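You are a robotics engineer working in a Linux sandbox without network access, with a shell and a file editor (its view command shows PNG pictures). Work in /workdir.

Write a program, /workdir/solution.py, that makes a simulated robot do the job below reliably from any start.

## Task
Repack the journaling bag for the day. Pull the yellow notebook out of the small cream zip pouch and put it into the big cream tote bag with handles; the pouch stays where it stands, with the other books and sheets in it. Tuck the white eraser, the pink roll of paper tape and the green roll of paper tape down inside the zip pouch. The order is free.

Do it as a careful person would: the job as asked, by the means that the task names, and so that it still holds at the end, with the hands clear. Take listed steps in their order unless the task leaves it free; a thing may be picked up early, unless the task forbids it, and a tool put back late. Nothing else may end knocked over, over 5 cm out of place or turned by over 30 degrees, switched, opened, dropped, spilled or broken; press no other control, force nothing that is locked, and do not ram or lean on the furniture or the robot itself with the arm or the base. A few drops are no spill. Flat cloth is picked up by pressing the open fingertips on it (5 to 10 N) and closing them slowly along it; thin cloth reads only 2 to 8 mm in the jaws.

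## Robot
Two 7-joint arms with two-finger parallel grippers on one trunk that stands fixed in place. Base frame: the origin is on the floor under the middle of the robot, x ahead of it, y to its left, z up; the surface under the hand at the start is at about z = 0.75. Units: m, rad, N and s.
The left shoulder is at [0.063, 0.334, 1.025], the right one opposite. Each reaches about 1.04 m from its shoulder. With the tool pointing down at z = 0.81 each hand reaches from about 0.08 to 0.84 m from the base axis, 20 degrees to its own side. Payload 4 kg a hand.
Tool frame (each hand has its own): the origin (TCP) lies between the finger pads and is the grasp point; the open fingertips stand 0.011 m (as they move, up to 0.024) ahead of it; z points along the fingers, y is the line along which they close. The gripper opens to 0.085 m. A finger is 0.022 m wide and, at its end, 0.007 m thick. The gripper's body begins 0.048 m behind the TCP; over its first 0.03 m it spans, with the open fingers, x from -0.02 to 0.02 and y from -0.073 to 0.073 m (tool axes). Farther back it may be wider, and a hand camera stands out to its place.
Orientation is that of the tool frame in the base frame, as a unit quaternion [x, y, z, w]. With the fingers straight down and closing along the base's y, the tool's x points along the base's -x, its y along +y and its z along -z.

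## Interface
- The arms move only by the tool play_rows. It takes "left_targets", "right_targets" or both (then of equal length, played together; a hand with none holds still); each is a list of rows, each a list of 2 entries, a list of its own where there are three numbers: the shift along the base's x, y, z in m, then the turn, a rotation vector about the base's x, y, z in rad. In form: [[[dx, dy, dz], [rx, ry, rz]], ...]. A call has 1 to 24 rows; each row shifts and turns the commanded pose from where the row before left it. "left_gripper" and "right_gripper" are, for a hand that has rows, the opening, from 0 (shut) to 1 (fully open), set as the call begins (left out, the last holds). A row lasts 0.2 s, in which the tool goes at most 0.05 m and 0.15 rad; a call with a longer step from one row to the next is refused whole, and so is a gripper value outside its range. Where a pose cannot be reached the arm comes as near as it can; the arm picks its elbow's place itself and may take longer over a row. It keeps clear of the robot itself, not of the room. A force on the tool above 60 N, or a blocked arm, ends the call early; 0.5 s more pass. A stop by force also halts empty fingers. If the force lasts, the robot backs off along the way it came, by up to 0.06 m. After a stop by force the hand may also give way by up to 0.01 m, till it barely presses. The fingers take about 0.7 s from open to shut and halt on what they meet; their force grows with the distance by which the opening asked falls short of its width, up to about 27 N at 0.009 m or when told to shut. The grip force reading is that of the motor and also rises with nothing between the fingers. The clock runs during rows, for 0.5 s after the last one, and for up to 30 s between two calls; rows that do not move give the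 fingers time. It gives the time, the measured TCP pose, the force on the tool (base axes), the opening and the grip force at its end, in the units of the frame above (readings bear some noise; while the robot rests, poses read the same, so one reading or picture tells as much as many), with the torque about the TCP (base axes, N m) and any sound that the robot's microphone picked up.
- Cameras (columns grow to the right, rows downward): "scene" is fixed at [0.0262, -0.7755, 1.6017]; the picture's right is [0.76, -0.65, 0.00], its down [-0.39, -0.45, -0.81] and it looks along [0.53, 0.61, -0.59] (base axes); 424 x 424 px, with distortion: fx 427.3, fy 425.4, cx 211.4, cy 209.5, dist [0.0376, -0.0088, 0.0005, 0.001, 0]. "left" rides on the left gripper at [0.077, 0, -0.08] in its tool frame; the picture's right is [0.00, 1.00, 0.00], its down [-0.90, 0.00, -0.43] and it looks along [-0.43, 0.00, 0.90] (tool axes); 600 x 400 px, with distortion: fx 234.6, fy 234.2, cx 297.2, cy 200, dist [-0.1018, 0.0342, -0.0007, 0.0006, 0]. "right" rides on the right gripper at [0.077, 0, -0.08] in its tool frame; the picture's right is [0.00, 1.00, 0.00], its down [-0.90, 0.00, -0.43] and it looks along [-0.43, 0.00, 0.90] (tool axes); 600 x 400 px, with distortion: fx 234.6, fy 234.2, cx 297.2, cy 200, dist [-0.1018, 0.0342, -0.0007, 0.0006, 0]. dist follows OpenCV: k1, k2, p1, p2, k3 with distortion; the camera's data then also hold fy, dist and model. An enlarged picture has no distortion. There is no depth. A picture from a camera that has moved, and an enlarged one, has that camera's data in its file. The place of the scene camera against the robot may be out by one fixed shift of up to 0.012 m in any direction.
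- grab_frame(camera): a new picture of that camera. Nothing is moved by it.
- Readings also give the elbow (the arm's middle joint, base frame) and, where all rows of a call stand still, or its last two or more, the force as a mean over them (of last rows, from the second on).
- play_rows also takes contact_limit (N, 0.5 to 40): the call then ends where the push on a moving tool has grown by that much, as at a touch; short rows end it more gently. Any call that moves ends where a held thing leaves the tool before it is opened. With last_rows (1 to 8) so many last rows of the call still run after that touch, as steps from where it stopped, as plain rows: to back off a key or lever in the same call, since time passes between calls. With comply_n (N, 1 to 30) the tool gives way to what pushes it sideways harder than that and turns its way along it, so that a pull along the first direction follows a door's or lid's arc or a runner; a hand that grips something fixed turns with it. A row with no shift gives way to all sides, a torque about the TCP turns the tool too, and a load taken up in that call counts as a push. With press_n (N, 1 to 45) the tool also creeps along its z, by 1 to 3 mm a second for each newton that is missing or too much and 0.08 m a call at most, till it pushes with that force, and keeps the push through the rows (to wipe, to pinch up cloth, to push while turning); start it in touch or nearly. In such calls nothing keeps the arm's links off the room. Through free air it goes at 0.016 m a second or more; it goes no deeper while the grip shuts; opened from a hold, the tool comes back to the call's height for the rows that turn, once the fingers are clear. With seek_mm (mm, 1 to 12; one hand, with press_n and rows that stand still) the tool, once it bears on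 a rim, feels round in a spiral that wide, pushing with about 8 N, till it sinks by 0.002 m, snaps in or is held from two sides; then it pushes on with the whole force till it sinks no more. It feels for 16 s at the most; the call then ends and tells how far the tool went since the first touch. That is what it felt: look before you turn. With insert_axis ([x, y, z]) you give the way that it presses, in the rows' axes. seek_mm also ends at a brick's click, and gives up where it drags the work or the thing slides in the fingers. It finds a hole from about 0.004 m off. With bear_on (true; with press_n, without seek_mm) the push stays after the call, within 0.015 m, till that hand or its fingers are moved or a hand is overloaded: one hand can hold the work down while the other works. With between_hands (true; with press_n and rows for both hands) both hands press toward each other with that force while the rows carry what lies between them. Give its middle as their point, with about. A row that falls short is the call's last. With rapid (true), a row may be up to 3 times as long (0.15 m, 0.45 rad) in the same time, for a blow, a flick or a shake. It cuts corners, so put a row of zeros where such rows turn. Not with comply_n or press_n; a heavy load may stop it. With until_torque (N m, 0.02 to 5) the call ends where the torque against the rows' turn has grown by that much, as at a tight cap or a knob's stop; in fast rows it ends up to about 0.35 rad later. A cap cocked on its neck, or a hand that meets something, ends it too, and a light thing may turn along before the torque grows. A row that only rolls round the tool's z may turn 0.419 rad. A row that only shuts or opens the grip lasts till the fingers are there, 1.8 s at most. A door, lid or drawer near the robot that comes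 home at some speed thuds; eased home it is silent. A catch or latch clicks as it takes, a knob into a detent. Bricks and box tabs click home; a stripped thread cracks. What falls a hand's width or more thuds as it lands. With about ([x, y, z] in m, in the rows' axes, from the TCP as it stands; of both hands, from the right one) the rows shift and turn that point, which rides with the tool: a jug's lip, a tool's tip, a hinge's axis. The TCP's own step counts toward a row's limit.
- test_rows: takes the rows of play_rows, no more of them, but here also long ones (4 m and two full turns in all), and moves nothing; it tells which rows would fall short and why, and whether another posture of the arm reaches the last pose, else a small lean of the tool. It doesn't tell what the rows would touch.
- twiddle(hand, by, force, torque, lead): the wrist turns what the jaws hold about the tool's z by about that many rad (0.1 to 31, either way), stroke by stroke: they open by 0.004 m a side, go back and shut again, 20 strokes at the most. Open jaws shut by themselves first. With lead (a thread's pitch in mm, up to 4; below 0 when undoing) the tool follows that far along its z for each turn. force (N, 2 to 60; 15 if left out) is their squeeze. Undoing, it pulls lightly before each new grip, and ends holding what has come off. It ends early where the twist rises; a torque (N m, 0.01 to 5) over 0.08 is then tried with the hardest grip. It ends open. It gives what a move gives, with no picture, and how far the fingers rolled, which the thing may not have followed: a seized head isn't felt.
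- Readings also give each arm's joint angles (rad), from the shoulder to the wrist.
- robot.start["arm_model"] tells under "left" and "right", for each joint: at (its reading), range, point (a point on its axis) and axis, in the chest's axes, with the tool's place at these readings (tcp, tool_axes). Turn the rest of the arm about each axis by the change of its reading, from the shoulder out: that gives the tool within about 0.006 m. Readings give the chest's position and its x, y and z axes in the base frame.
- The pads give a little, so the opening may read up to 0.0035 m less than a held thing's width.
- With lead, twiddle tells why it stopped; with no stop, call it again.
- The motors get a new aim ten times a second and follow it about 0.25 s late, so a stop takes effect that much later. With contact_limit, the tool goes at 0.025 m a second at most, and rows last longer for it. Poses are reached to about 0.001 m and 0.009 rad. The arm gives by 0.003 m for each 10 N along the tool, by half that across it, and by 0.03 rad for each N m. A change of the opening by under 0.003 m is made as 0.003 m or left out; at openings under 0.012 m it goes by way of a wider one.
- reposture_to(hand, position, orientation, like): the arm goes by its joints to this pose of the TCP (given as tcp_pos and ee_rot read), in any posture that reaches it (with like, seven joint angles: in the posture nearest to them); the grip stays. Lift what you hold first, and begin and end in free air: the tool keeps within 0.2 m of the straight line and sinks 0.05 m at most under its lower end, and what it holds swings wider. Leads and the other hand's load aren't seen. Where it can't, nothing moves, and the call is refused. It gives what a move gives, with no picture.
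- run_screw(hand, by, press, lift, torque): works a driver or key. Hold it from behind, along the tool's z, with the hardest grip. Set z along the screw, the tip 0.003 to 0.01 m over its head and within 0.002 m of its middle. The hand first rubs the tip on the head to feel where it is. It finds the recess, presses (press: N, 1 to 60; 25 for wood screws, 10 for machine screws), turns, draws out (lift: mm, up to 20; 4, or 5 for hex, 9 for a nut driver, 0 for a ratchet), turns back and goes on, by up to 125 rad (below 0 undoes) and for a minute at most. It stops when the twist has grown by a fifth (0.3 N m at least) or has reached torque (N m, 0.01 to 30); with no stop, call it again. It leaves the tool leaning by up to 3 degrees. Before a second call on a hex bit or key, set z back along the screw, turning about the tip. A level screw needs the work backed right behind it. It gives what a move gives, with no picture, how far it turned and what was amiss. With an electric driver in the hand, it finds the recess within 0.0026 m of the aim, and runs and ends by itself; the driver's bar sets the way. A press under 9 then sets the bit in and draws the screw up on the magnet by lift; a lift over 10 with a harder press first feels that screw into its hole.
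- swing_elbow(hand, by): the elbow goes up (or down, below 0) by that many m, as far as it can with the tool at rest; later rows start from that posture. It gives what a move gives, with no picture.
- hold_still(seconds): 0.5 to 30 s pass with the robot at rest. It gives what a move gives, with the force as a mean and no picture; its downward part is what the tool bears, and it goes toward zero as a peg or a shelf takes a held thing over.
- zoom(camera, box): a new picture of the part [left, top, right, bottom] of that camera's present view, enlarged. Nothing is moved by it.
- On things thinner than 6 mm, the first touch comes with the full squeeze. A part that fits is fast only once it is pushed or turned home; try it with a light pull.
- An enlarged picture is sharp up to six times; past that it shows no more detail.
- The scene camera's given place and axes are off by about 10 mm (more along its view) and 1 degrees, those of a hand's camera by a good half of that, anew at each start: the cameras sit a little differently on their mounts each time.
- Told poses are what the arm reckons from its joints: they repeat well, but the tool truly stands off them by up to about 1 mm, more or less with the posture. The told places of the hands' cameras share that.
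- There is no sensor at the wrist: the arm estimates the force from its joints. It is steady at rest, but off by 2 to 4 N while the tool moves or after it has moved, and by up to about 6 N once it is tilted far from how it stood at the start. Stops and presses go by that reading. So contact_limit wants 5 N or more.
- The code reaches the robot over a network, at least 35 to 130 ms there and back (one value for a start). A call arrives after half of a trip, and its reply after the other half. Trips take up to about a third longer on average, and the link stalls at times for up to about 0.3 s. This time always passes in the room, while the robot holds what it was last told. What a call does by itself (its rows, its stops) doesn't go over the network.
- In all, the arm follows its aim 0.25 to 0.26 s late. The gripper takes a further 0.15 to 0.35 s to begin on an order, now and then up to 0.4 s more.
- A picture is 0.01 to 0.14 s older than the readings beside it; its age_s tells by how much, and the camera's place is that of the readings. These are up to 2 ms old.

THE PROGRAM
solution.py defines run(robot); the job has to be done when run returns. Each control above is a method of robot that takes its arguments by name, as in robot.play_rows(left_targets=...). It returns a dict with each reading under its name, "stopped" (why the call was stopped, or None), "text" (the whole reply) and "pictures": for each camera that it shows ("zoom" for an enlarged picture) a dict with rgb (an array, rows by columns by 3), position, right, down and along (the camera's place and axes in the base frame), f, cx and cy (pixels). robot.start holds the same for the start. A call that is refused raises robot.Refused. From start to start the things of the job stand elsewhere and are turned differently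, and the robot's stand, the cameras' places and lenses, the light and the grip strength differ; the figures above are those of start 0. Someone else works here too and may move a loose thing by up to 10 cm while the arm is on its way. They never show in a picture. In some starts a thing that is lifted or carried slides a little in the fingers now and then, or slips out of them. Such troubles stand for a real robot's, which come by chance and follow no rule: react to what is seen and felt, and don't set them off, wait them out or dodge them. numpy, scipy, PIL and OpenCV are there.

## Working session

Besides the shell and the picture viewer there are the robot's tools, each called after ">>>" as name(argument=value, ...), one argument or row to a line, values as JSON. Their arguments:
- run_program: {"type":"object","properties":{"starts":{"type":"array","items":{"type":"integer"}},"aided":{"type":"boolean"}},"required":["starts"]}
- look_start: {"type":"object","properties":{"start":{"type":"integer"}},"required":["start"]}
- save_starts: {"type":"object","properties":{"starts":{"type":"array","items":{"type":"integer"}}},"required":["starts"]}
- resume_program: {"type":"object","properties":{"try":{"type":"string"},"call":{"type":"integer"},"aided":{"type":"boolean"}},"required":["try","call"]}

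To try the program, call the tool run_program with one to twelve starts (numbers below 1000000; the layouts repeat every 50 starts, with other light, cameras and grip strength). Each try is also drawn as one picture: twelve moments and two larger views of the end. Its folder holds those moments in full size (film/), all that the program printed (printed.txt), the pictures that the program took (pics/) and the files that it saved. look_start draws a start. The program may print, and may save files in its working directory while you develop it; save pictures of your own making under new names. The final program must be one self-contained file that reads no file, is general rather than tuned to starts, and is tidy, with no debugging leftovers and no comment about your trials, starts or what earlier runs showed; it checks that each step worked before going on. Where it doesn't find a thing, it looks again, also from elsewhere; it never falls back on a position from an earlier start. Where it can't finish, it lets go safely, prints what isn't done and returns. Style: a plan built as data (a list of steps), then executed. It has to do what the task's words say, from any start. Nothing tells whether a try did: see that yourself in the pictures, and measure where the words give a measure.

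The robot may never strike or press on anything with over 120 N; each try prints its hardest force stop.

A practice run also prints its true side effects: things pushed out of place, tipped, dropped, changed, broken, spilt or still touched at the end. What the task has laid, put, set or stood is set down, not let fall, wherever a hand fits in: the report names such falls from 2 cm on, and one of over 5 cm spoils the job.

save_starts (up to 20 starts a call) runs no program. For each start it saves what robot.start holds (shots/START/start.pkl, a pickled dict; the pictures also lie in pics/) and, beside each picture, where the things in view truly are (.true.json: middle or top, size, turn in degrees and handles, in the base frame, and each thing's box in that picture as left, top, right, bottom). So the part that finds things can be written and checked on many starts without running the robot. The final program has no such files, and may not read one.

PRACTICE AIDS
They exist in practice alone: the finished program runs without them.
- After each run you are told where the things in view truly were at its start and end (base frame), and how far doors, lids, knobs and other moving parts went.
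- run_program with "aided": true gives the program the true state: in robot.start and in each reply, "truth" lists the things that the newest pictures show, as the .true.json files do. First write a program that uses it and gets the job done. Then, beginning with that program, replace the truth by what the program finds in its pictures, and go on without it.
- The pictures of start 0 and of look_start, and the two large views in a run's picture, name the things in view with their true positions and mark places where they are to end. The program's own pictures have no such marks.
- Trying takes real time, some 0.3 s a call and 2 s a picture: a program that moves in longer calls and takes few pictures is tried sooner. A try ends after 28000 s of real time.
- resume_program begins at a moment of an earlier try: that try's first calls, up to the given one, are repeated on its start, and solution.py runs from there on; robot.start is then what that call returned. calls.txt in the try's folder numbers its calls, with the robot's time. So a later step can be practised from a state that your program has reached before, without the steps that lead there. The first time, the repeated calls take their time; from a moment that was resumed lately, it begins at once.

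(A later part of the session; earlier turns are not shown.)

```bash
cd /workdir; cat dev/job.py
```

```text
# ---------------------------------------------------------------- grasps

PICK_PITCH = rad(50)
SLOT_SHIFTS = {PINK_ROLL: -0.022, GREEN_ROLL: 0.022, ERASER: 0.0}
# The notebook is turned askew so that it can stand on its neighbours, and then gripped again further down.
NOTEBOOK_SKEW, REGRIP = rad(9), 0.019
# The notebook's way into the tote: its lower edge across the gap, that edge's height over the desk, and its least lean.
INTO_TOTE = [(-0.012, 0.215, 28), (-0.007, 0.12, 25), (-0.003, 0.09, 23), (0.001, 0.03, 20), (0, 0.008, 20)]
# A fallen notebook is slid to a spot beside the robot's stand, where a hand can get under the desk's edge.
BESIDE_STAND, OVERHANG = np.array([0.25, -0.62, DESK]), 0.038


@dataclass(eq=False)
class Grasp:
    """A way to take a thing. Its lead, in the tool frame, is the edge that goes first into the bag.

    A small thing goes into the pouch from one side (1 or -1), at a shift along it and a tilt in degrees.
    With side 0 it is only laid down flat in a better place. A shallow grasp holds the notebook by a narrow strip.
    """
    model: Model
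    item: Thing
    arm: Arm
    pose: Pose
    width: float
    lead: np.ndarray
    side: int = 0
    shift: float = 0.0
    tilt: float = 0.0
    cost: float = 0.0
    shallow: bool = False

    def leading(self, place, turn=0.0):
        """The grasp's pose, turned about the vertical, with its lead at a place."""
        return Pose.putting(self.lead, place, self.pose.heading + turn, self.pose.pitch, self.pose.roll)

    def made_at(self, pose):
        """The same thing, where it is, gripped with the hand at another pose."""
        return replace(self, pose=pose, lead=pose.local(self.pose.point(self.lead)))

    def is_seated(self, shot, pose):
        """Whether a shot with the hand at a pose shows the far edge of the small thing where the fingers took it."""
        grid = Grid(self.pose.point(self.lead) + UP * self.item.size[2], self.pose.heading, 0.016, 0.012, 0.0005)
        grid.points = pose.point(self.pose.local(grid.points.reshape(-1, 3))).reshape(grid.points.shape)
        colours = np.log(np.median(shot.flatten(grid)[0], axis=1) + 12)
        return np.linalg.norm(ndimage.gaussian_filter1d(colours, 2, axis=0, order=1)[8:-8], axis=1).max() > 0.018


def side_grasps(model, arm, item, pitch):
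    """Grasps on the sides of a small thing. The slanted ones leave its far part free."""
    if item.is_round:
        ways = [(heading, *item.size[:2]) for heading in rad(np.arange(0, 360, 15))]
    else:
        quarters = (1, 3) if item.is_on_edge else range(4)
        ways = [(item.yaw + quarter * np.pi / 2, *np.roll(item.size[:2], quarter)) for quarter in quarters]
    for heading, length, width in ways:
        inset = 0 if item.is_round else min(0.015, 0.28 * length)
        back = (0.0126 + inset) * np.sin(pitch) / np.sin(PICK_PITCH)
        height = TIP_AHEAD * np.cos(pitch) + TIP_HALF_WIDTH * np.sin(pitch)
        pose = Pose(raised_to(item.top - toward(heading) * back, item.floor + height), heading, pitch)
        lead = pose.local(raised_to(item.top + toward(heading) * length / 2, item.floor))
        yield Grasp(model, item, arm, pose, width, lead, cost=0.8 * (width > length))


def tips_height(pose):
    return min(pose.point([x, 0, TIP_AHEAD])[2] for x in (-TIP_HALF_WIDTH, TIP_HALF_WIDTH))


def in_gap(grasp, gap, tilt, depth):
    """The pose that holds an item on edge, tilted back by some degrees, in the middle of the gap and so deep in it."""
    heading = gap.yaw + grasp.side * np.pi / 2
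    across = (depth * np.tan(rad(tilt)) - grasp.model.size[2] * np.cos(rad(tilt))) / 2
    return Pose.putting(grasp.lead, gap.top + toward(heading) * across - UP * depth, heading, PICK_PITCH + rad(tilt - 90))


def way_into_gap(grasp, gap):
    """Poses that put the item's lower edge into the middle of the gap, drive it in like a wedge, and stand it upright."""
    wedged = in_gap(grasp, gap, grasp.tilt, grasp.model.size[2] * np.sin(rad(grasp.tilt)) + 0.002)
    middle = gap.top + toward(wedged.heading) * 0.001
    way = [wedged.moved(middle + UP * rise - wedged.point(grasp.lead)) for rise in (0.004, -0.0025)] + [wedged]
    for tilt, wanted in ((22, 0.011), (13, 0.011), (4, 0.022)):
        free = tips_height(in_gap(grasp, gap, tilt, 0)) - BOOK_TOPS
        if free > 0.0068:
            way.append(in_gap(grasp, gap, tilt, np.clip(free, 0.008, wanted)))
    return way


def book_grasp(arm, book, pitch, shallow):
    """A pinch on the notebook's top. In its gap only a strip of it is free, and the fingertips rest on its neighbours."""
    along = toward(wrap(book.yaw, np.pi))
    depth = NOTEBOOK.level - BOOK_TOPS + REGRIP * (not shallow)
    corner = book.top - UP * depth - along * (0.011 - 0.006 * min(1, pitch / rad(20)))
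    pose = Pose.putting([-TIP_HALF_WIDTH, 0, TIP_AHEAD], corner, bearing(along), pitch)
    foot = pose.local(raised_to(book.top, book.floor))
    return Grasp(NOTEBOOK, book, arm, pose, book.size[1], foot, cost=(pitch / rad(20)) ** 2, shallow=shallow)


def leaning(lead, place, heading, lean, slant):
    """The pose that holds the notebook leaning sideways with its lead at a place, the fingers at a slant in its plane."""
    rot = Rotation.from_euler('ZXY', [heading, lean, slant]) * FINGERS_DOWN
    return Pose.of(place - rot.apply(lead), rot)


def edge_grasp(arm, book, edge):
    """A pinch on the overhanging notebook, tipped up on its far edge, and the pose that hooks a finger under it before."""
    heading, tilt, slant = book.yaw % np.pi, rad(15), rad(-25)
    inward = toward(heading - np.pi / 2)
    far_edge = raised_to(book.top + inward * book.size[1] / 2, DESK)
    reach = far_edge[0] - edge + 0.011
    under = leaning([0, -HALF_OPEN / 2, TIP_AHEAD], far_edge - inward * reach - UP * 0.007, heading, tilt - np.pi / 2, slant)
    lead = np.array([reach * np.sin(slant), 0, TIP_AHEAD + reach * np.cos(slant)])
    pose = leaning(lead, far_edge + UP * book.size[2] / 2, heading, tilt - np.pi / 2, slant)
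    return Grasp(NOTEBOOK, book, arm, pose, book.size[2], lead), under


def into_tote(planner):
    """The level direction in which one crosses the tote from its front to the planner."""
    return toward(wrap(planner.yaw - np.pi / 2, np.pi))


def way_into_tote(grasp, planner, offset=0.0):
    """Poses that slide the held notebook down in front of the tote's books, and its last lean. None if out of reach."""
    arm, inward = grasp.arm, into_tote(planner)
    heading = bearing(inward) - arm.side * np.pi / 2
    slant = (grasp.pose.rot * FINGERS_DOWN.inv()).as_euler('ZXY')[2]
    way = []
    for across, height, least in INTO_TOTE:
        place = raised_to(planner.top + inward * (across + offset - 0.054) - toward(heading) * 0.008, DESK + height)
        for lean in rad(np.arange(least, 50)):
            pose = leaning(grasp.lead, place, heading, arm.side * lean, slant)
            if arm.stretch(pose) < FARTHEST_WRIST:
                break
        else:
            return None
        way.append(pose)
    return way, lean


# ---------------------------------------------------------------- the job

class Job:
    def __init__(self, robot):
        self.robot = robot
        readings = dict(robot.start)
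        self.arms = [Arm(robot, hand, readings) for hand in ('left', 'right')]
        self.places = {}
        self.clues = {}
        self.lookalikes = {FALLEN_NOTEBOOK: []}
        self.clutter = None
        self.held = None
        self.stowed = False
        self.gap_is_shut = False
        self.edge = None
        self.tried = []
        self.detour_cost = 0.0

    # Moving about

    @property
    def bags(self):
        if POUCH not in self.places or PLANNER not in self.places:
            return []
        pouch, planner = self.places[POUCH], self.places[PLANNER]
        tote = Thing(raised_to(planner.top - into_tote(planner) * 0.045, DESK + 0.21), planner.yaw, np.array([0.28, 0.27, 0.21]))
        return [replace(pouch, top=pouch.top + UP * 0.005), tote]

    def loose(self, but=None):
        return [self.places[model] for model in SLOT_SHIFTS if model in self.places and model is not but]

    def route(self, start, goal):
        """Up, across and down to the goal, as low as clears the bags."""
        arm = self.arm
        spheres = np.vstack([HAND, [*self.held.lead, 0.02]]) if self.held else HAND
        for height in (0.93, 0.97, 1.01, 1.05, 1.1):
            way = [arm.eased(pose.at_height(max(height, pose.pos[2]))) for pose in (start, goal)]
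            if min(clearance(pose, self.bags, spheres) for pose in arm.between(way, 0.04, 0.2)) > 0.035:
                break
        return way + [goal]

    def travel(self, goal, **options):
        near = self.arm.pose.is_near(goal, 0.045, 0.6)
        self.arm.go([goal] if near else self.route(self.arm.pose, goal), **options)

    def park(self):
        arm = self.arm
        arm.follow([arm.eased(arm.pose.at_height(max(arm.pose.pos[2], 1.12)))])
        arm.unwind(arm.rest)

    def use(self, arm):
        if arm is not self.arm:
            self.park()
            self.arm = arm

    # Holding

    def hold(self, grasp):
        self.held = grasp.made_at(self.arm.pose)
        self.check_hold()

    @property
    def holding(self):
        arm = self.arm
        return self.held is not None and arm.asked + 0.0015 < arm.opening and abs(arm.opening - self.held.width) < 0.005

    def check_hold(self):
        if not self.holding:
            raise Trouble('the fingers do not hold it')

    def release(self, room):
        self.held = None
        self.arm.grip(self.arm.opening + room)

    # Looking

    def survey_shots(self, arm):
        y = arm.side * 0.32
        arm.unwind(Pose(np.array([0.45, y, 1.12]), arm.side * np.pi / 2))
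        shots = [arm.look()]
        for pose in (Pose(np.array([0.5, y, 1.2]), 0, rad(28)), Pose(np.array([0.66, 0.8 * y, 1.17]), -0.2 * arm.side, rad(48))):
            arm.follow([pose])
            shots.append(arm.look())
        arm.follow([arm.rest])
        return shots

    def fits(self, model, shots):
        fits = of_kind(model, [fit for shot in shots for fit in scan(shot, model, shot.place + [0.1, 0, 0], 1.2)])
        return [fit for fit in fits if apart(fit, self.loose(model))]

    def survey(self):
        """Notes the best fit of each model. The other fits are other things that look like it."""
        shots = []
        for arm in self.arms:
            own = [Shot(self.robot.start['pictures'][arm.hand], arm.mount), *self.survey_shots(arm)]
            calibrate(own)
            shots += own
        for model in (POUCH, PLANNER, *SLOT_SHIFTS):
            fits = self.fits(model, shots)
            self.lookalikes[model] = [fit for fit in fits if fits[0].distance(fit.top) > 0.12]
            if fits:
                self.places[model] = fits[0]
            elif model not in SLOT_SHIFTS:
                raise Trouble(f'the {model.name} is not in sight')
        self.clutter = Clutter(shots, self.loose())

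    def is_plausible(self, model, fit):
        if not apart(fit, self.lookalikes[model] + self.loose(model)):
            return False
        if model not in SLOT_SHIFTS:
            return True
        over_pouch = self.places[POUCH].distance(fit.top) == 0
        under = Grid(fit.top, fit.yaw, *fit.size[:2], 0.004).points
        return over_pouch == fit.is_raised and not (fit.is_on_edge and self.clutter.share(under) > 0.7)

    def spot(self, model, shot, near):
        """Notes where the shot shows a thing, if it does so near a place."""
        models = model.ways_to_lie() if model in SLOT_SHIFTS else [model]
        thing = locate(shot, models, near, lambda fit: self.is_plausible(model, fit))
        if thing:
            self.places[model] = thing
        return thing

    def look_around(self, model, near):
        """Looks for a loose thing from one side and from above, as glare may hide it in either view."""
        for aside in (0.15, 0.0):
            with suppress(Trouble):
                self.travel(self.arm.view(near, 0.33, aside))
            thing = self.spot(model, self.arm.look(), near)
            if thing:
                return thing
        return None

    def lose(self, model, clue):
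        self.places.pop(model, None)
        self.clues[model] = raised_to(clue, DESK)

    def likely_spots(self, model):
        """Where a lost thing was last, and then what a new look over the whole desk suggests."""
        if model in self.clues:
            yield self.clues[model]
        self.park()
        shots = [shot for arm in self.arms for shot in self.survey_shots(arm)]
        yield from [fit.top for fit in self.fits(model, shots) if self.is_plausible(model, fit)][:2]
        yield from Clutter(shots, self.loose()).news(self.clutter)[:3]
        yield raised_to(self.places[POUCH].top, DESK)

    def search(self, model):
        for spot in self.likely_spots(model):
            self.use(min(self.arms, key=lambda arm: np.linalg.norm(spot - arm.shoulder) - 0.2 * (arm is self.arm)))
            if self.look_around(model, spot):
                return
        raise Lost(f'the {model.name} is nowhere to be seen')

    def look_into_tote(self):
        """A close shot of the tote, taken again if the tote has moved, and from further off if it does not show."""
        extra = 0.0
        for attempt in range(4):
            before = self.places[PLANNER]
            self.travel(self.arm.view(before.top - [0.07 + extra, 0, 0], 0.32 + extra), step=0.03, turn=0.12)
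            shot = self.arm.look()
            planner = self.spot(PLANNER, shot, before.top)
            if planner and planner.shift_from(before) < 0.025 and (not extra or attempt == 3):
                return shot
            extra = 0.0 if planner else 0.1
        raise Trouble('the tote is not where it was')

    def look_into_pouch(self, rise):
        """A shot from above the pouch, by which its place is brought up to date."""
        self.travel(self.arm.view(self.places[POUCH].top, rise), step=0.03, turn=0.12)
        shot = self.arm.look()
        self.spot(POUCH, shot, self.places[POUCH].top)
        return shot

    # The notebook

    def choose_book_grasp(self, arms, book):
        options = []
        for arm, pitch in product(arms, rad(np.arange(0, 40, 5))):
            grasp = book_grasp(arm, book, pitch, not book.is_raised)
            way = way_into_tote(book_grasp(arm, book, pitch, False), self.places[PLANNER])
            foot = raised_to(book.top, BOOK_TOPS + 0.012)
            if way and max(arm.stretch(grasp.leading(foot, turn)) for turn in (0, NOTEBOOK_SKEW)) < FARTHEST_WRIST:
                options.append(replace(grasp, cost=grasp.cost + ((way[1] - rad(20)) / rad(7)) ** 2))
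        if not options:
            raise Trouble('no arm reaches both the notebook and the tote')
        return min(options, key=lambda grasp: grasp.cost)

    def notebook_in_pouch(self, rises):
        """The notebook as it stands on its neighbours or in its gap. None if no look from these heights shows it."""
< truncated lines 329-505 >
...p[1], -0.42)], goal + [0.04, 0, 0]] for x in (0.35, 0.38)]
            else:
                sidesteps = Grid(book.top, 0, 0.16, 0.32, 0.04).points.reshape(-1, 3)
                ways = [[spot, [0.44, spot[1]], [0.38, spot[1]]] for spot in sidesteps]
            self.slide_notebook(book, ways)
        raise Trouble('it does not come to lie over the edge')

    def pinch_at_edge(self):
        """Takes the overhanging notebook by its faces, and brings it up to hang over the desk."""
        self.use(self.arms[1])
        arm = self.arm
        grasp, under = edge_grasp(arm, self.places[FALLEN_NOTEBOOK], self.edge)
        above = Pose(under.pos + [0.16, 0, 0.24], np.pi / 2, rad(25), rad(-20))
        self.park()
        round_the_edge = map(under.moved, ([0.08, 0, 0.18], [-0.045, 0, 0.08], [-0.045, 0, 0]))
        arm.go([above, *round_the_edge], step=0.025, turn=0.1, opening=HALF_OPEN)
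        arm.go([under], step=0.004, contact_limit=8)
        arm.go([under.moved(UP * 0.015), grasp.pose], step=0.004)
        arm.grip(0)
        self.hold(grasp)
        for pose in (grasp.pose.moved([0.08, 0, 0.04]), above, above.moved([0.2, 0.2, 0.08])):
            arm.go([pose], step=0.015, turn=0.08)
            self.check_hold()

    # The small things

    def gap(self, shift):
        gap = self.places.get(MEMO, self.places[POUCH])
        return replace(gap, top=raised_to(gap.top + gap.along * shift, BOOK_TOPS))

    def awkwardness(self, grasp):
        """How cramped a grasp is for the arm and among the things on the desk. Infinite if it cannot be made."""
        arm, pose = grasp.arm, grasp.pose
        pouch, tote = self.bags
        on_books = pose.pos[2] > BOOK_TOPS
        room = min(clearance(pose.moved(UP * rise), [tote] if on_books else [pouch, tote]) for rise in (0, 0.05))
        stretch, twist = arm.stretch(pose), abs(arm.twist(pose))
        if room < 0 or not NEAREST_WRIST < stretch < FARTHEST_WRIST - 0.003 or twist > 2.7:
            return np.inf
        if on_books:
            return 6 * abs(toward(pose.heading) @ pouch.along) + pose.pitch
        behind = np.linspace(-0.03 - 0.1 * np.sin(pose.pitch), 0.025, 14)
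        under = np.stack(np.meshgrid(behind, np.linspace(-0.06, 0.06, 13)), -1)
        ground = pose.pos + under @ [toward(pose.heading), toward(pose.heading + np.pi / 2)]
        crowding = 15 * max(0, 0.05 - room) + 100 * max(0, 0.012 - min(room, clearance(pose, self.loose(grasp.model))))
        strain = 5 * max(0, 0.4 - stretch, stretch - 0.68) + 0.3 * max(0, twist - 1.6)
        return 2 * self.clutter.share(ground) + crowding + strain

    def grasp_options(self, model):
        item = self.places[model]
        for arm, pitch in product(self.arms, (PICK_PITCH, PICK_PITCH / 2, 0)):
            for grasp in side_grasps(model, arm, item, pitch):
                repeats = sum(other.arm is arm and other.pose.is_near(grasp.pose, 0.02, 0.4) for other in self.tried)
                cost = self.awkwardness(grasp) + 0.4 * (arm is not self.arm) + 0.7 * repeats
                if cost == np.inf:
                    continue
                yield replace(grasp, cost=cost + grasp.cost / 4 + self.detour_cost + 0.2 * abs(arm.twist(grasp.pose)))
                if pitch == PICK_PITCH and not item.is_on_edge and not item.is_raised:
                    yield from self.tuck_options(replace(grasp, cost=cost + grasp.cost))

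    def tuck_options(self, grasp):
        arm, best = grasp.arm, SLOT_SHIFTS[grasp.model]
        for side, shift, tilt in product((1, -1), np.arange(best, grasp.width / 2 - 0.056, -0.011), (45, 40, 35, 30)):
            option = replace(grasp, side=side, shift=shift, tilt=tilt)
            goals = [in_gap(option, self.gap(shift), tilt, 0).moved(UP * 0.01), in_gap(option, self.gap(shift), 0, 0)]
            stretch = max(map(arm.stretch, goals))
            if stretch < FARTHEST_WRIST:
                turn = abs(arm.twist(grasp.pose) - arm.twist(goals[0]))
                strain = 0.2 * turn + 5 * max(0, stretch - 0.68)
                yield replace(option, cost=grasp.cost + strain + 10 * (best - shift) + 0.005 * (45 - tilt) ** 2)

    def choose_grasp(self, model):
        for grasp in sorted(self.grasp_options(model), key=lambda grasp: grasp.cost)[:30]:
            self.use(grasp.arm)
            way = self.route(self.arm.pose, grasp.pose)
            if grasp.side:
                into = way_into_gap(grasp, self.gap(grasp.shift))
                way += self.route(grasp.pose, into[0]) + into[-1:]
            if self.arm.can_follow(way):
                self.tried.append(grasp)
                return grasp
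        raise Trouble('no arm can take it')

    def approach(self, model):
        """Brings the open fingers over a small thing, following it if it has been moved. Returns the grasp."""
        for _ in range(5):
            if model not in self.places:
                self.search(model)
            grasp, arm = self.choose_grasp(model), self.arm
            hover = arm.eased(grasp.pose.moved(UP * 0.06))
            self.travel(hover, opening=min(grasp.width + 0.024, FULL_OPENING))
            item = self.spot(model, arm.look(), grasp.item.top) or self.look_around(model, grasp.item.top)
            if item is None:
                self.lose(model, grasp.item.top)
            elif item.shift_from(grasp.item) < 0.014:
                if not arm.pose.is_near(hover):
                    self.travel(hover)
                ways = side_grasps(model, arm, item, grasp.pose.pitch)
                nearest = min(ways, key=lambda other: abs(wrap(other.pose.heading - grasp.pose.heading)))
                return replace(grasp, item=nearest.item, pose=nearest.pose, lead=nearest.lead)
        raise Trouble('it does not stay in its place')

    def take(self, model):
        grasp = self.approach(model)
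        arm = self.arm
        arm.go([grasp.pose.moved(UP * 0.04), grasp.pose.moved(UP * 0.02)], step=0.02)
        if arm.lower(grasp.pose, slack=0.004, step=0.005, limit=7) > 0.004:
            raise Trouble('the fingers did not get down beside it')
        arm.grip(grasp.width - 0.012)
        self.hold(grasp)

    def set_down(self):
        """Lays the held small thing on a free spot that both arms reach. One that was on edge is tipped over there."""
        arm, grasp = self.arm, self.held
        model, item, pitch = grasp.model, grasp.item, grasp.pose.pitch
        if item.is_on_edge:
            pitch += rad(55 if pitch < rad(10) else -55)
        level = Pose(np.zeros(3), 0, pitch)
        middle = np.array([0.45, 0, DESK - min(tips_height(level), level.point(grasp.lead)[2])])

        def cost(pose):
            crowding = max(0, 0.15 - min(thing.distance(pose.pos) for thing in self.bags + self.loose(model)))
            return self.awkwardness(replace(grasp, pose=pose)) + 10 * crowding + 2 * np.linalg.norm(pose.pos - middle)

        spots = Grid(middle, 0, 0.24, 0.36, 0.03).points.reshape(-1, 3)
        pose = min((Pose(spot, bearing(spot - arm.shoulder), pitch) for spot in spots), key=cost)
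        self.travel(pose.moved(UP * 0.025), step=0.03, turn=0.12)
        self.check_hold()
        arm.lower(pose, slack=0.015, step=0.004, limit=6)
        self.release(0.02)
        self.places[model] = model.at(pose.point(grasp.pose.local(item.top)), item.yaw + pose.heading - grasp.pose.heading)
        arm.go([pose.moved(UP * 0.06)], step=0.02)

    def pick(self, model):
        for self.detour_cost in (2, 5, 20):
            self.take(model)
            if self.held.side:
                return
            self.set_down()
        raise Trouble('no arm can take it to the pouch')

    def make_room(self, model):
        """If the books have tipped into the gap, parts them again with a fingertip on either side of the memo book's edge."""
        if not self.gap_is_shut:
            return
        self.gap_is_shut = False
        gap = self.places[MEMO]
        seam = gap.top + gap.across * gap.size[1] / 2
        to_middle = gap.across * ((self.places[POUCH].top - seam) @ gap.across + 0.002)
        grasp = self.choose_book_grasp(self.arms, NOTEBOOK.at(seam, gap.yaw))
        self.use(grasp.arm)
        arm = self.arm
        self.travel(grasp.pose.moved(UP * 0.05), opening=0.006)
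        arm.go([grasp.pose.moved(UP * 0.01)], step=0.01)
        if arm.lower(grasp.pose, 0.003, step=0.002) > 0.003:
            raise Trouble('something lies on the books')
        touching, spread = arm.pose, model.size[2] + 0.005
        for share in (0.5, 1.0):
            arm.follow([touching.moved(to_middle * share)] * 3, step=0.002, opening=0.006 + spread * share, press_n=4)
        arm.go([arm.pose.moved(UP * 0.05)], step=0.006)
        arm.grip(FULL_OPENING)

    def look_at_gap(self):
        """Finds the gap between the books, with the thing to be tucked in the hand."""
        arm, earlier = self.arm, self.places[POUCH]
        for rise, aside in ((0.17, 0.015), (0.22, 0.02), (0.16, 0.005)):
            pouch = self.places[POUCH]
            heading = pouch.yaw + self.held.side * np.pi / 2
            pose = Pose.putting(CAMERA, pouch.top + UP * rise + toward(heading) * aside, heading)
            self.travel(arm.eased(pose, pose.local(pouch.top)), step=0.03, turn=0.12)
            self.check_hold()
            shot = arm.look()
            if not self.held.is_seated(shot, arm.pose):
                raise Trouble('it has slid in the fingers')
            gap = gap_in(shot, pouch)
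            if gap:
                self.places[MEMO] = gap
                return self.gap(self.held.shift)
            self.spot(POUCH, shot, pouch.top)
        if self.places[POUCH] is earlier:
            raise Lost('the pouch no longer stands open')
        raise Trouble('the gap between the books does not show')

    def tuck(self, model):
        """Works the held thing into the gap, sawing a little if it sticks, and leaves it standing there."""
        arm, grasp = self.arm, self.held
        gap = self.look_at_gap()
        over, entered, wedged, *upright = way_into_gap(grasp, gap)
        arm.go([arm.eased(over.moved(UP * 0.03), grasp.lead), over], step=0.02, turn=0.1)
        arm.settle(over)
        unloaded = arm.read('wrist_force')[2]
        for stroke in ([entered, wedged], [wedged.moved(gap.along * 0.004)], [wedged.moved(-gap.along * 0.004)]):
            arm.follow(stroke, step=0.003, contact_limit=7)
            self.check_hold()
            if arm.pose.point(grasp.lead)[2] > BOOK_TOPS - 0.002 or arm.read('wrist_force')[2] > unloaded + 6:
                self.gap_is_shut = True
                raise Trouble('it does not go in between the books')
            if arm.pose.pos[2] < wedged.pos[2] + 0.002:
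                break
        else:
            raise Trouble('it sticks between the books')
        arm.follow(upright, step=0.003, turn=0.06, contact_limit=7)
        if arm.pose.point(grasp.lead)[2] > BOOK_TOPS - 0.0065 or arm.pose.pitch > PICK_PITCH - rad(70):
            raise Trouble('it does not stand upright between the books')
        self.release(0.008)
        self.lose(model, gap.top)
        arm.follow([arm.pose.moved(UP * 0.05)], step=0.015)

    def press_down(self, model):
        """Presses the shut fingertips down to the books' tops, so that nothing is left standing out of the gap."""
        arm = self.arm
        spot = raised_to(self.clues[model], BOOK_TOPS + 0.003)
        down = Pose.putting([TIP_HALF_WIDTH, 0, TIP_AHEAD], spot, arm.pose.heading, arm.pose.pitch)
        arm.go([down.moved(UP * 0.05)], step=0.015)
        arm.grip(0)
        height = arm.lower(down, step=0.005)
        arm.go([down.moved(UP * 0.06)], step=0.02)
        arm.grip(FULL_OPENING)
        if height > 0.015:
            raise Trouble('it stands out of the pouch')

    def confirm_tucked(self, model):
        if self.spot(model, self.look_into_pouch(0.24), self.places[POUCH].top):
            raise Trouble('it has not gone down between the books')

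    # When a step fails

    def let_go(self):
        """Lowers what is held until it rests on something, and opens the fingers."""
        arm = self.arm
        drop = arm.pose.point(self.held.lead)[2] - DESK
        arm.follow([arm.pose.moved(-UP * drop)], step=0.005, contact_limit=5)
        self.release(0.01)

    def recover(self):
        arm, grasp = self.arm, self.held
        if grasp and grasp.model in SLOT_SHIFTS:
            if self.holding:
                with suppress(Trouble, self.robot.Refused):
                    arm.go([arm.eased(arm.pose.moved(UP * 0.03))], step=0.008)
                    self.set_down()
            if self.held:
                self.lose(grasp.model, arm.pose.pos)
        if self.holding:
            self.let_go()
        elif arm.opening > arm.asked + 0.0015:
            self.release(0.01)
        self.held = None
        arm.follow([arm.eased(arm.pose.moved(UP * 0.05))], step=0.012)
        self.park()
        arm.grip(FULL_OPENING)


# ---------------------------------------------------------------- the plan

@dataclass
class Step:
    """Actions that are run in turn, and again if one fails.

    A step with a test of whether it is due is passed over when it is not. Without an essential step the rest cannot be done.
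    """
    aim: str
    actions: list
    things: tuple = ()
    due: Callable = None
    essential: bool = False


PLAN = [
    Step('find the bags', [Job.survey], essential=True),
    Step('take the yellow notebook out of the pouch for the tote',
         [Job.pinch_notebook, Job.deepen_grip, Job.lift_off_pouch, Job.stow_notebook, Job.confirm_stowed],
         due=Job.notebook_is_in_pouch),
    Step('see that there is room in the pouch', [Job.confirm_gap], essential=True),
    *[Step(f'tuck the {model.name} into the pouch',
           [Job.make_room, Job.pick, Job.tuck, Job.press_down, Job.confirm_tucked], (model,))
      for model in SLOT_SHIFTS],
    Step('get the yellow notebook into the tote if it has fallen',
         [Job.slide_over_edge, Job.pinch_at_edge, Job.stow_notebook, Job.confirm_stowed],
         due=Job.notebook_is_astray),
    Step('bring the hands clear', [Job.park]),
]


def carry_out(job, step, attempts=9):
    for _ in range(attempts):
        try:
            if step.due is None or step.due(job):
                for action in step.actions:
                    action(job, *step.things)
            return True
        except (Trouble, job.robot.Refused) as trouble:
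            print(f'{step.aim}: {trouble}')
            with suppress(Trouble, job.robot.Refused):
                job.recover()
            if isinstance(trouble, Lost):
                break
    return False


def run(robot):
    job = Job(robot)
    blocked = False
    for step in PLAN:
        if blocked or not carry_out(job, step):
            print(f'NOT DONE: {step.aim}')
            blocked = blocked or step.essential
```

```bash
cd /workdir; sed -n 325,512p dev/job.py
```

```text
        return min(options, key=lambda grasp: grasp.cost)

    def notebook_in_pouch(self, rises):
        """The notebook as it stands on its neighbours or in its gap. None if no look from these heights shows it."""
        shot, pouch = self.look_into_pouch(0.27), self.places[POUCH]
        book = locate(shot, [NOTEBOOK_ON_BOOKS], pouch.top, lambda fit: pouch.distance(raised_to(fit.top, DESK)) == 0)
        for rise in rises:
            book = book or refine(self.look_into_pouch(rise), NOTEBOOK, self.places[POUCH], 0.0005)
        return book

    def check_tote(self):
        """Brings the tote's place up to date, and notes whether the notebook stands in it."""
        shot, planner = self.look_into_tote(), self.places[PLANNER]
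        fits = scan(shot, NOTEBOOK, planner.top - into_tote(planner) * 0.06, 0.24)
        self.stowed = any(-0.11 < (thing.top - planner.top) @ into_tote(planner) < -0.03 for thing in fits)

    def notebook_is_in_pouch(self):
        pouch = self.places[POUCH]
        self.use(self.choose_book_grasp(self.arms, NOTEBOOK.at(pouch.top, pouch.yaw)).arm)
        self.check_tote()
        self.places[NOTEBOOK] = self.notebook_in_pouch((0.2, 0.23, 0.17))
        return self.places[NOTEBOOK] is not None

    def pinch_notebook(self):
        arm, book = self.arm, self.places[NOTEBOOK]
        grasp = self.choose_book_grasp([arm], book)
        level_with_top = grasp.pose.moved(UP * (book.top[2] - tips_height(grasp.pose)))
        arm.go([level_with_top.moved(UP * 0.055), level_with_top.moved(UP * 0.03)], opening=0.022 if grasp.shallow else 0.032)
        if refine(arm.look(), NOTEBOOK_ON_BOOKS if book.is_raised else NOTEBOOK, book, 0.0005) is None:
            raise Trouble('it is no longer under the fingers')
        arm.go([level_with_top.moved(UP * 0.0075)], step=0.01)
        arm.settle(level_with_top.moved(UP * 0.0075))
        # The fingertips reach further as they close, so they are nearly shut before they are set on the neighbours.
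        if arm.lower(grasp.pose.moved(UP * 0.0015), slack=0.0015, step=0.002) > 0.0015:
            raise Trouble('the fingers did not get down beside it')
        arm.grip(grasp.width + 0.0025)
        arm.lower(grasp.pose, 0.001, 0.002, step=0.002)
        arm.grip(grasp.width - 0.0035 if grasp.shallow else 0)
        self.hold(grasp)
        if grasp.shallow and arm.pose.pos[2] > grasp.pose.pos[2] + 0.0025:
            raise Trouble('the fingers hold too little of it')

    def deepen_grip(self):
        if self.held.shallow:
            self.lift_notebook()
            self.stand_notebook()
            self.regrip_notebook()

    def lift_notebook(self):
        """Raises the notebook nearly out of its gap, drawing it back from under the end of the zip."""
        arm, grasp, pouch = self.arm, self.held, self.places[POUCH]
        foot = grasp.pose.point(grasp.lead)
        foot_back = foot - pouch.along * np.clip((foot - pouch.top) @ pouch.along + 0.004, -0.01, 0.011)
        arm.go([grasp.leading(0.2 * foot + 0.8 * foot_back + UP * 0.008)], step=0.004)
        arm.go([grasp.leading(raised_to(foot_back, z)) for z in (DESK + 0.04, BOOK_TOPS - 0.015)], step=0.02)
        self.check_hold()

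    def stand_notebook(self):
        """Turns the notebook askew just over its neighbours, and stands it on them."""
        arm, grasp = self.arm, self.held
        sunk = grasp.leading(arm.pose.point(grasp.lead))
        upright = grasp.leading(raised_to(sunk.point(grasp.lead), BOOK_TOPS - 0.001))
        askew = grasp.leading(upright.point(grasp.lead), NOTEBOOK_SKEW)
        for rise in (0.003, 0.006, 0.01):
            clear = upright.moved(UP * rise)
            arm.follow([clear, clear, askew.moved(UP * rise), askew.moved(UP * 0.001)], step=0.012, turn=0.06)
            self.check_hold()
            height = arm.lower(askew, 0.006, 0.004, step=0.002)
            self.check_hold()
            if height > -0.004:
                return
            arm.go([upright.moved(-UP * 0.005), sunk], step=0.01)
        raise Trouble('it does not come to stand on its neighbours')

    def regrip_notebook(self):
        """Eases the grip just so far that the fingers slide down the covers while they still steady the notebook."""
        arm, grasp = self.arm, self.held
        foot = raised_to(arm.pose.point(grasp.lead), BOOK_TOPS - 0.001)
        standing = grasp.leading(foot, wrap(arm.pose.heading - grasp.pose.heading))
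        self.held = None
        for play in (0.0013, 0.0045):
            arm.grip(grasp.width + play)
            if arm.lower(standing.moved(-UP * REGRIP), step=0.005) < 0.003:
                break
        arm.grip(0)
        self.hold(replace(grasp, pose=standing, shallow=False))

    def lift_off_pouch(self):
        arm = self.arm
        arm.go([arm.eased(arm.pose.moved(UP * (BOOK_TOPS + 0.035 - arm.pose.point(self.held.lead)[2])))], step=0.012)
        self.check_hold()
        arm.follow([arm.eased(arm.pose.moved(UP * 0.075 - toward(arm.pose.heading) * 0.03))], step=0.025)
        self.check_hold()

    def stow_notebook(self):
        arm = self.arm
        for offset in (0, -0.01, 0.006):
            way, _ = way_into_tote(self.held, self.places[PLANNER], offset) or (None, None)
            if way is None:
                continue
            arm.go(way[:1], step=0.025, turn=0.1)
            self.check_hold()
            arm.go(way[1:2], step=0.015)
            arm.follow(way[2:], step=0.005, contact_limit=10)
            self.check_hold()
            if arm.pose.point(self.held.lead)[2] < DESK + 0.032:
                break
        else:
            raise Trouble('it meets something on its way down')
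        self.release(0.01)
        back = arm.pose.moved(arm.pose.rot.apply([0, 0, -0.045]))
        arm.follow([back], step=0.008)
        arm.go([back.moved([-0.06, 0, 0.14])], step=0.025)
        arm.grip(FULL_OPENING)

    def confirm_stowed(self):
        self.check_tote()
        if not self.stowed:
            raise Trouble('it does not show in the tote')

    def confirm_gap(self):
        if self.notebook_in_pouch([0.2]):
            raise Trouble('the notebook is still there')

    # A notebook that has fallen on the desk is too wide for the fingers, and is taken by its faces over the desk's edge.

    def notebook_is_astray(self):
        if not self.stowed:
            self.use(self.arms[1])
            self.check_tote()
        return not self.stowed

    def see_fallen_notebook(self):
        self.lose(FALLEN_NOTEBOOK, self.places.get(FALLEN_NOTEBOOK, self.places[POUCH]).top)
        self.search(FALLEN_NOTEBOOK)
        return self.places[FALLEN_NOTEBOOK]

    def slide_options(self, book, ways):
        """The cost, arm and poses of each way to slide the notebook through a list of places, squaring it on the last leg."""
        outline = Grid(np.zeros(3), np.pi / 2, *book.size[:2] + 0.01, 0.008).points.reshape(-1, 3)
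        for arm, way, turn in product(self.arms, ways, (np.pi / 2, -np.pi / 2)):
            poses = [Pose(raised_to(place, book.top[2] + OPEN_TIP_AHEAD), book.yaw + turn) for place in (book.top, *way)]
            poses[-1].heading -= wrap(poses[-1].heading, np.pi)
            path = arm.between(poses, 0.04, 0.3)
            if all(pose.pitch == 0 and arm.is_easy(pose) for pose in path):
                swept = np.array([pose.point(outline) for pose in path])
                brushed = self.clutter.share(swept)
                brushed += sum((thing.distance(swept) == 0).mean() for thing in self.bags + self.loose())
                crowding = max(0, 0.02 - min(clearance(pose, self.bags) for pose in path))
                yield len(path) * (0.1 + 15 * brushed) + 100 * crowding + 0.5 * (arm is not self.arm), arm, poses

    def slide_notebook(self, book, ways):
        """Draws the notebook along under both open fingertips, by the least obstructed of some ways."""
        for _, arm, poses in sorted(self.slide_options(book, ways), key=lambda option: option[0])[:10]:
            self.use(arm)
            if arm.can_follow(self.route(arm.pose, poses[0]) + poses[1:]):
                self.travel(poses[0].moved(UP * 0.06), opening=FULL_OPENING)
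                height = max(0, arm.lower(poses[0], step=0.005, limit=7))
                if height > 0.015:
                    raise Lost('the fallen notebook does not lie flat on the desk')
                arm.follow([pose.moved(UP * (height - 0.0055)) for pose in poses], step=0.01, turn=0.06)
                self.places[FALLEN_NOTEBOOK] = replace(book, top=arm.pose.pos)
                arm.follow([arm.pose.moved(UP * 0.04)], step=0.01)
                return
        raise Lost('no arm can slide the fallen notebook')

    def slide_over_edge(self):
        """Slides the notebook to the desk's front strip, along it, and at last partly over the edge, looking after each leg."""
        self.use(self.arms[1])
        self.travel(self.arm.view(BESIDE_STAND, 0.3))
        self.edge = desk_edge(self.arm.look())
        goal = np.array([self.edge + FALLEN_NOTEBOOK.size[1] / 2 - OVERHANG, *BESIDE_STAND[1:]])
        for _ in range(6):
            book = self.see_fallen_notebook()
            off, squared = book.top - goal, abs(wrap(book.yaw - np.pi / 2, np.pi)) < rad(6)
            if abs(off[0]) < 0.006 and abs(off[1]) < 0.04 and squared:
                return
            if np.linalg.norm(off) < 0.1:
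                ways = [[goal]]
            elif off[0] < 0.2:
                ways = [[[x, min(book.top[1], -0.42)], goal + [0.04, 0, 0]] for x in (0.35, 0.38)]
            else:
                sidesteps = Grid(book.top, 0, 0.16, 0.32, 0.04).points.reshape(-1, 3)
                ways = [[spot, [0.44, spot[1]], [0.38, spot[1]]] for spot in sidesteps]
            self.slide_notebook(book, ways)
        raise Trouble('it does not come to lie over the edge')

    def pinch_at_edge(self):
```

```bash
cd /workdir; ls runs | tail -20; ls runs/077_start475; cat runs/077_start475/printed.txt | head -80; grep -n "class Clutter" -A60 dev/find.py
```

```text
074_start467
074_start469
074_start470
074_start472
074_start473
074_start474
075_start451
076_start451
077_start475
077_start476
077_start478
077_start481
077_start482
077_start483
077_start484
077_start485
077_start486
077_start488
077_start489
077_start493
calls.txt
film
film.png
pics
printed.txt
solution.py
take the yellow notebook out of the pouch for the tote: the right arm was stopped: stopped in row 4 (right hand): the held thing left the tool; the commanded pose is now the measured one
take the yellow notebook out of the pouch for the tote: the right arm was stopped: stopped in row 3 (right hand): the held thing left the tool; the commanded pose is now the measured one
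tuck the pink roll into the pouch: the right arm was stopped: stopped in row 5 (right hand): the held thing left the tool; the commanded pose is now the measured one
tuck the green roll into the pouch: the right arm was stopped: stopped in row 19 (right hand): the held thing left the tool; the commanded pose is now the measured one
tuck the green roll into the pouch: the right arm was stopped: stopped in row 14 (right hand): the held thing left the tool; the commanded pose is now the measured one
tuck the green roll into the pouch: the right arm was stopped: stopped in row 11 (right hand): the held thing left the tool; the commanded pose is now the measured one
182:class Clutter:
183-    """Where things lie on the desk: the places that look unlike bare wood in every shot."""
184-
185-    def __init__(self, shots, loose):
186-        self.grid = Grid([0.65, 0, DESK + 0.01], 0, 1.1, 2.0, 0.004)
187-        self.taken = np.ones(self.grid.points.shape[:2], bool)
188-        for shot in shots:
189-            flat, seen = shot.flatten(self.grid)
190-            level = np.log(flat + 8)
191-            tint = level[..., 0] - level[..., 2]
192-            contrast = np.sqrt(blurred((level - blurred(level, 2.5)) ** 2, 2).mean(-1))
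193-            self.taken &= ~seen | (abs(tint - np.median(tint[seen])) > 0.3) | (contrast > 0.09)
194-        for thing in loose:
195-            self.taken &= thing.distance(self.grid.points) > 0.016
196-
197-    def share(self, points):
198-        """The share of these points that have something lying under them."""
199-        index = (np.reshape(points, (-1, 3)) - self.grid.middle)[:, :2] / self.grid.cell + self.grid.half
200-        return ndimage.map_coordinates(self.taken.astype(float), index.T, order=0, cval=1).mean()
201-
202-    def news(self, earlier):
203-        """The places where something lies now and nothing did earlier, the largest first."""
204-        patches, count = ndimage.label(ndimage.binary_opening(self.taken & ~ndimage.binary_dilation(earlier.taken), iterations=2))
205-        cells = sorted((np.argwhere(patches == number + 1) for number in range(count)), key=len, reverse=True)
206-        return [self.grid.place(patch.mean(0)) for patch in cells]
207-
208-
```

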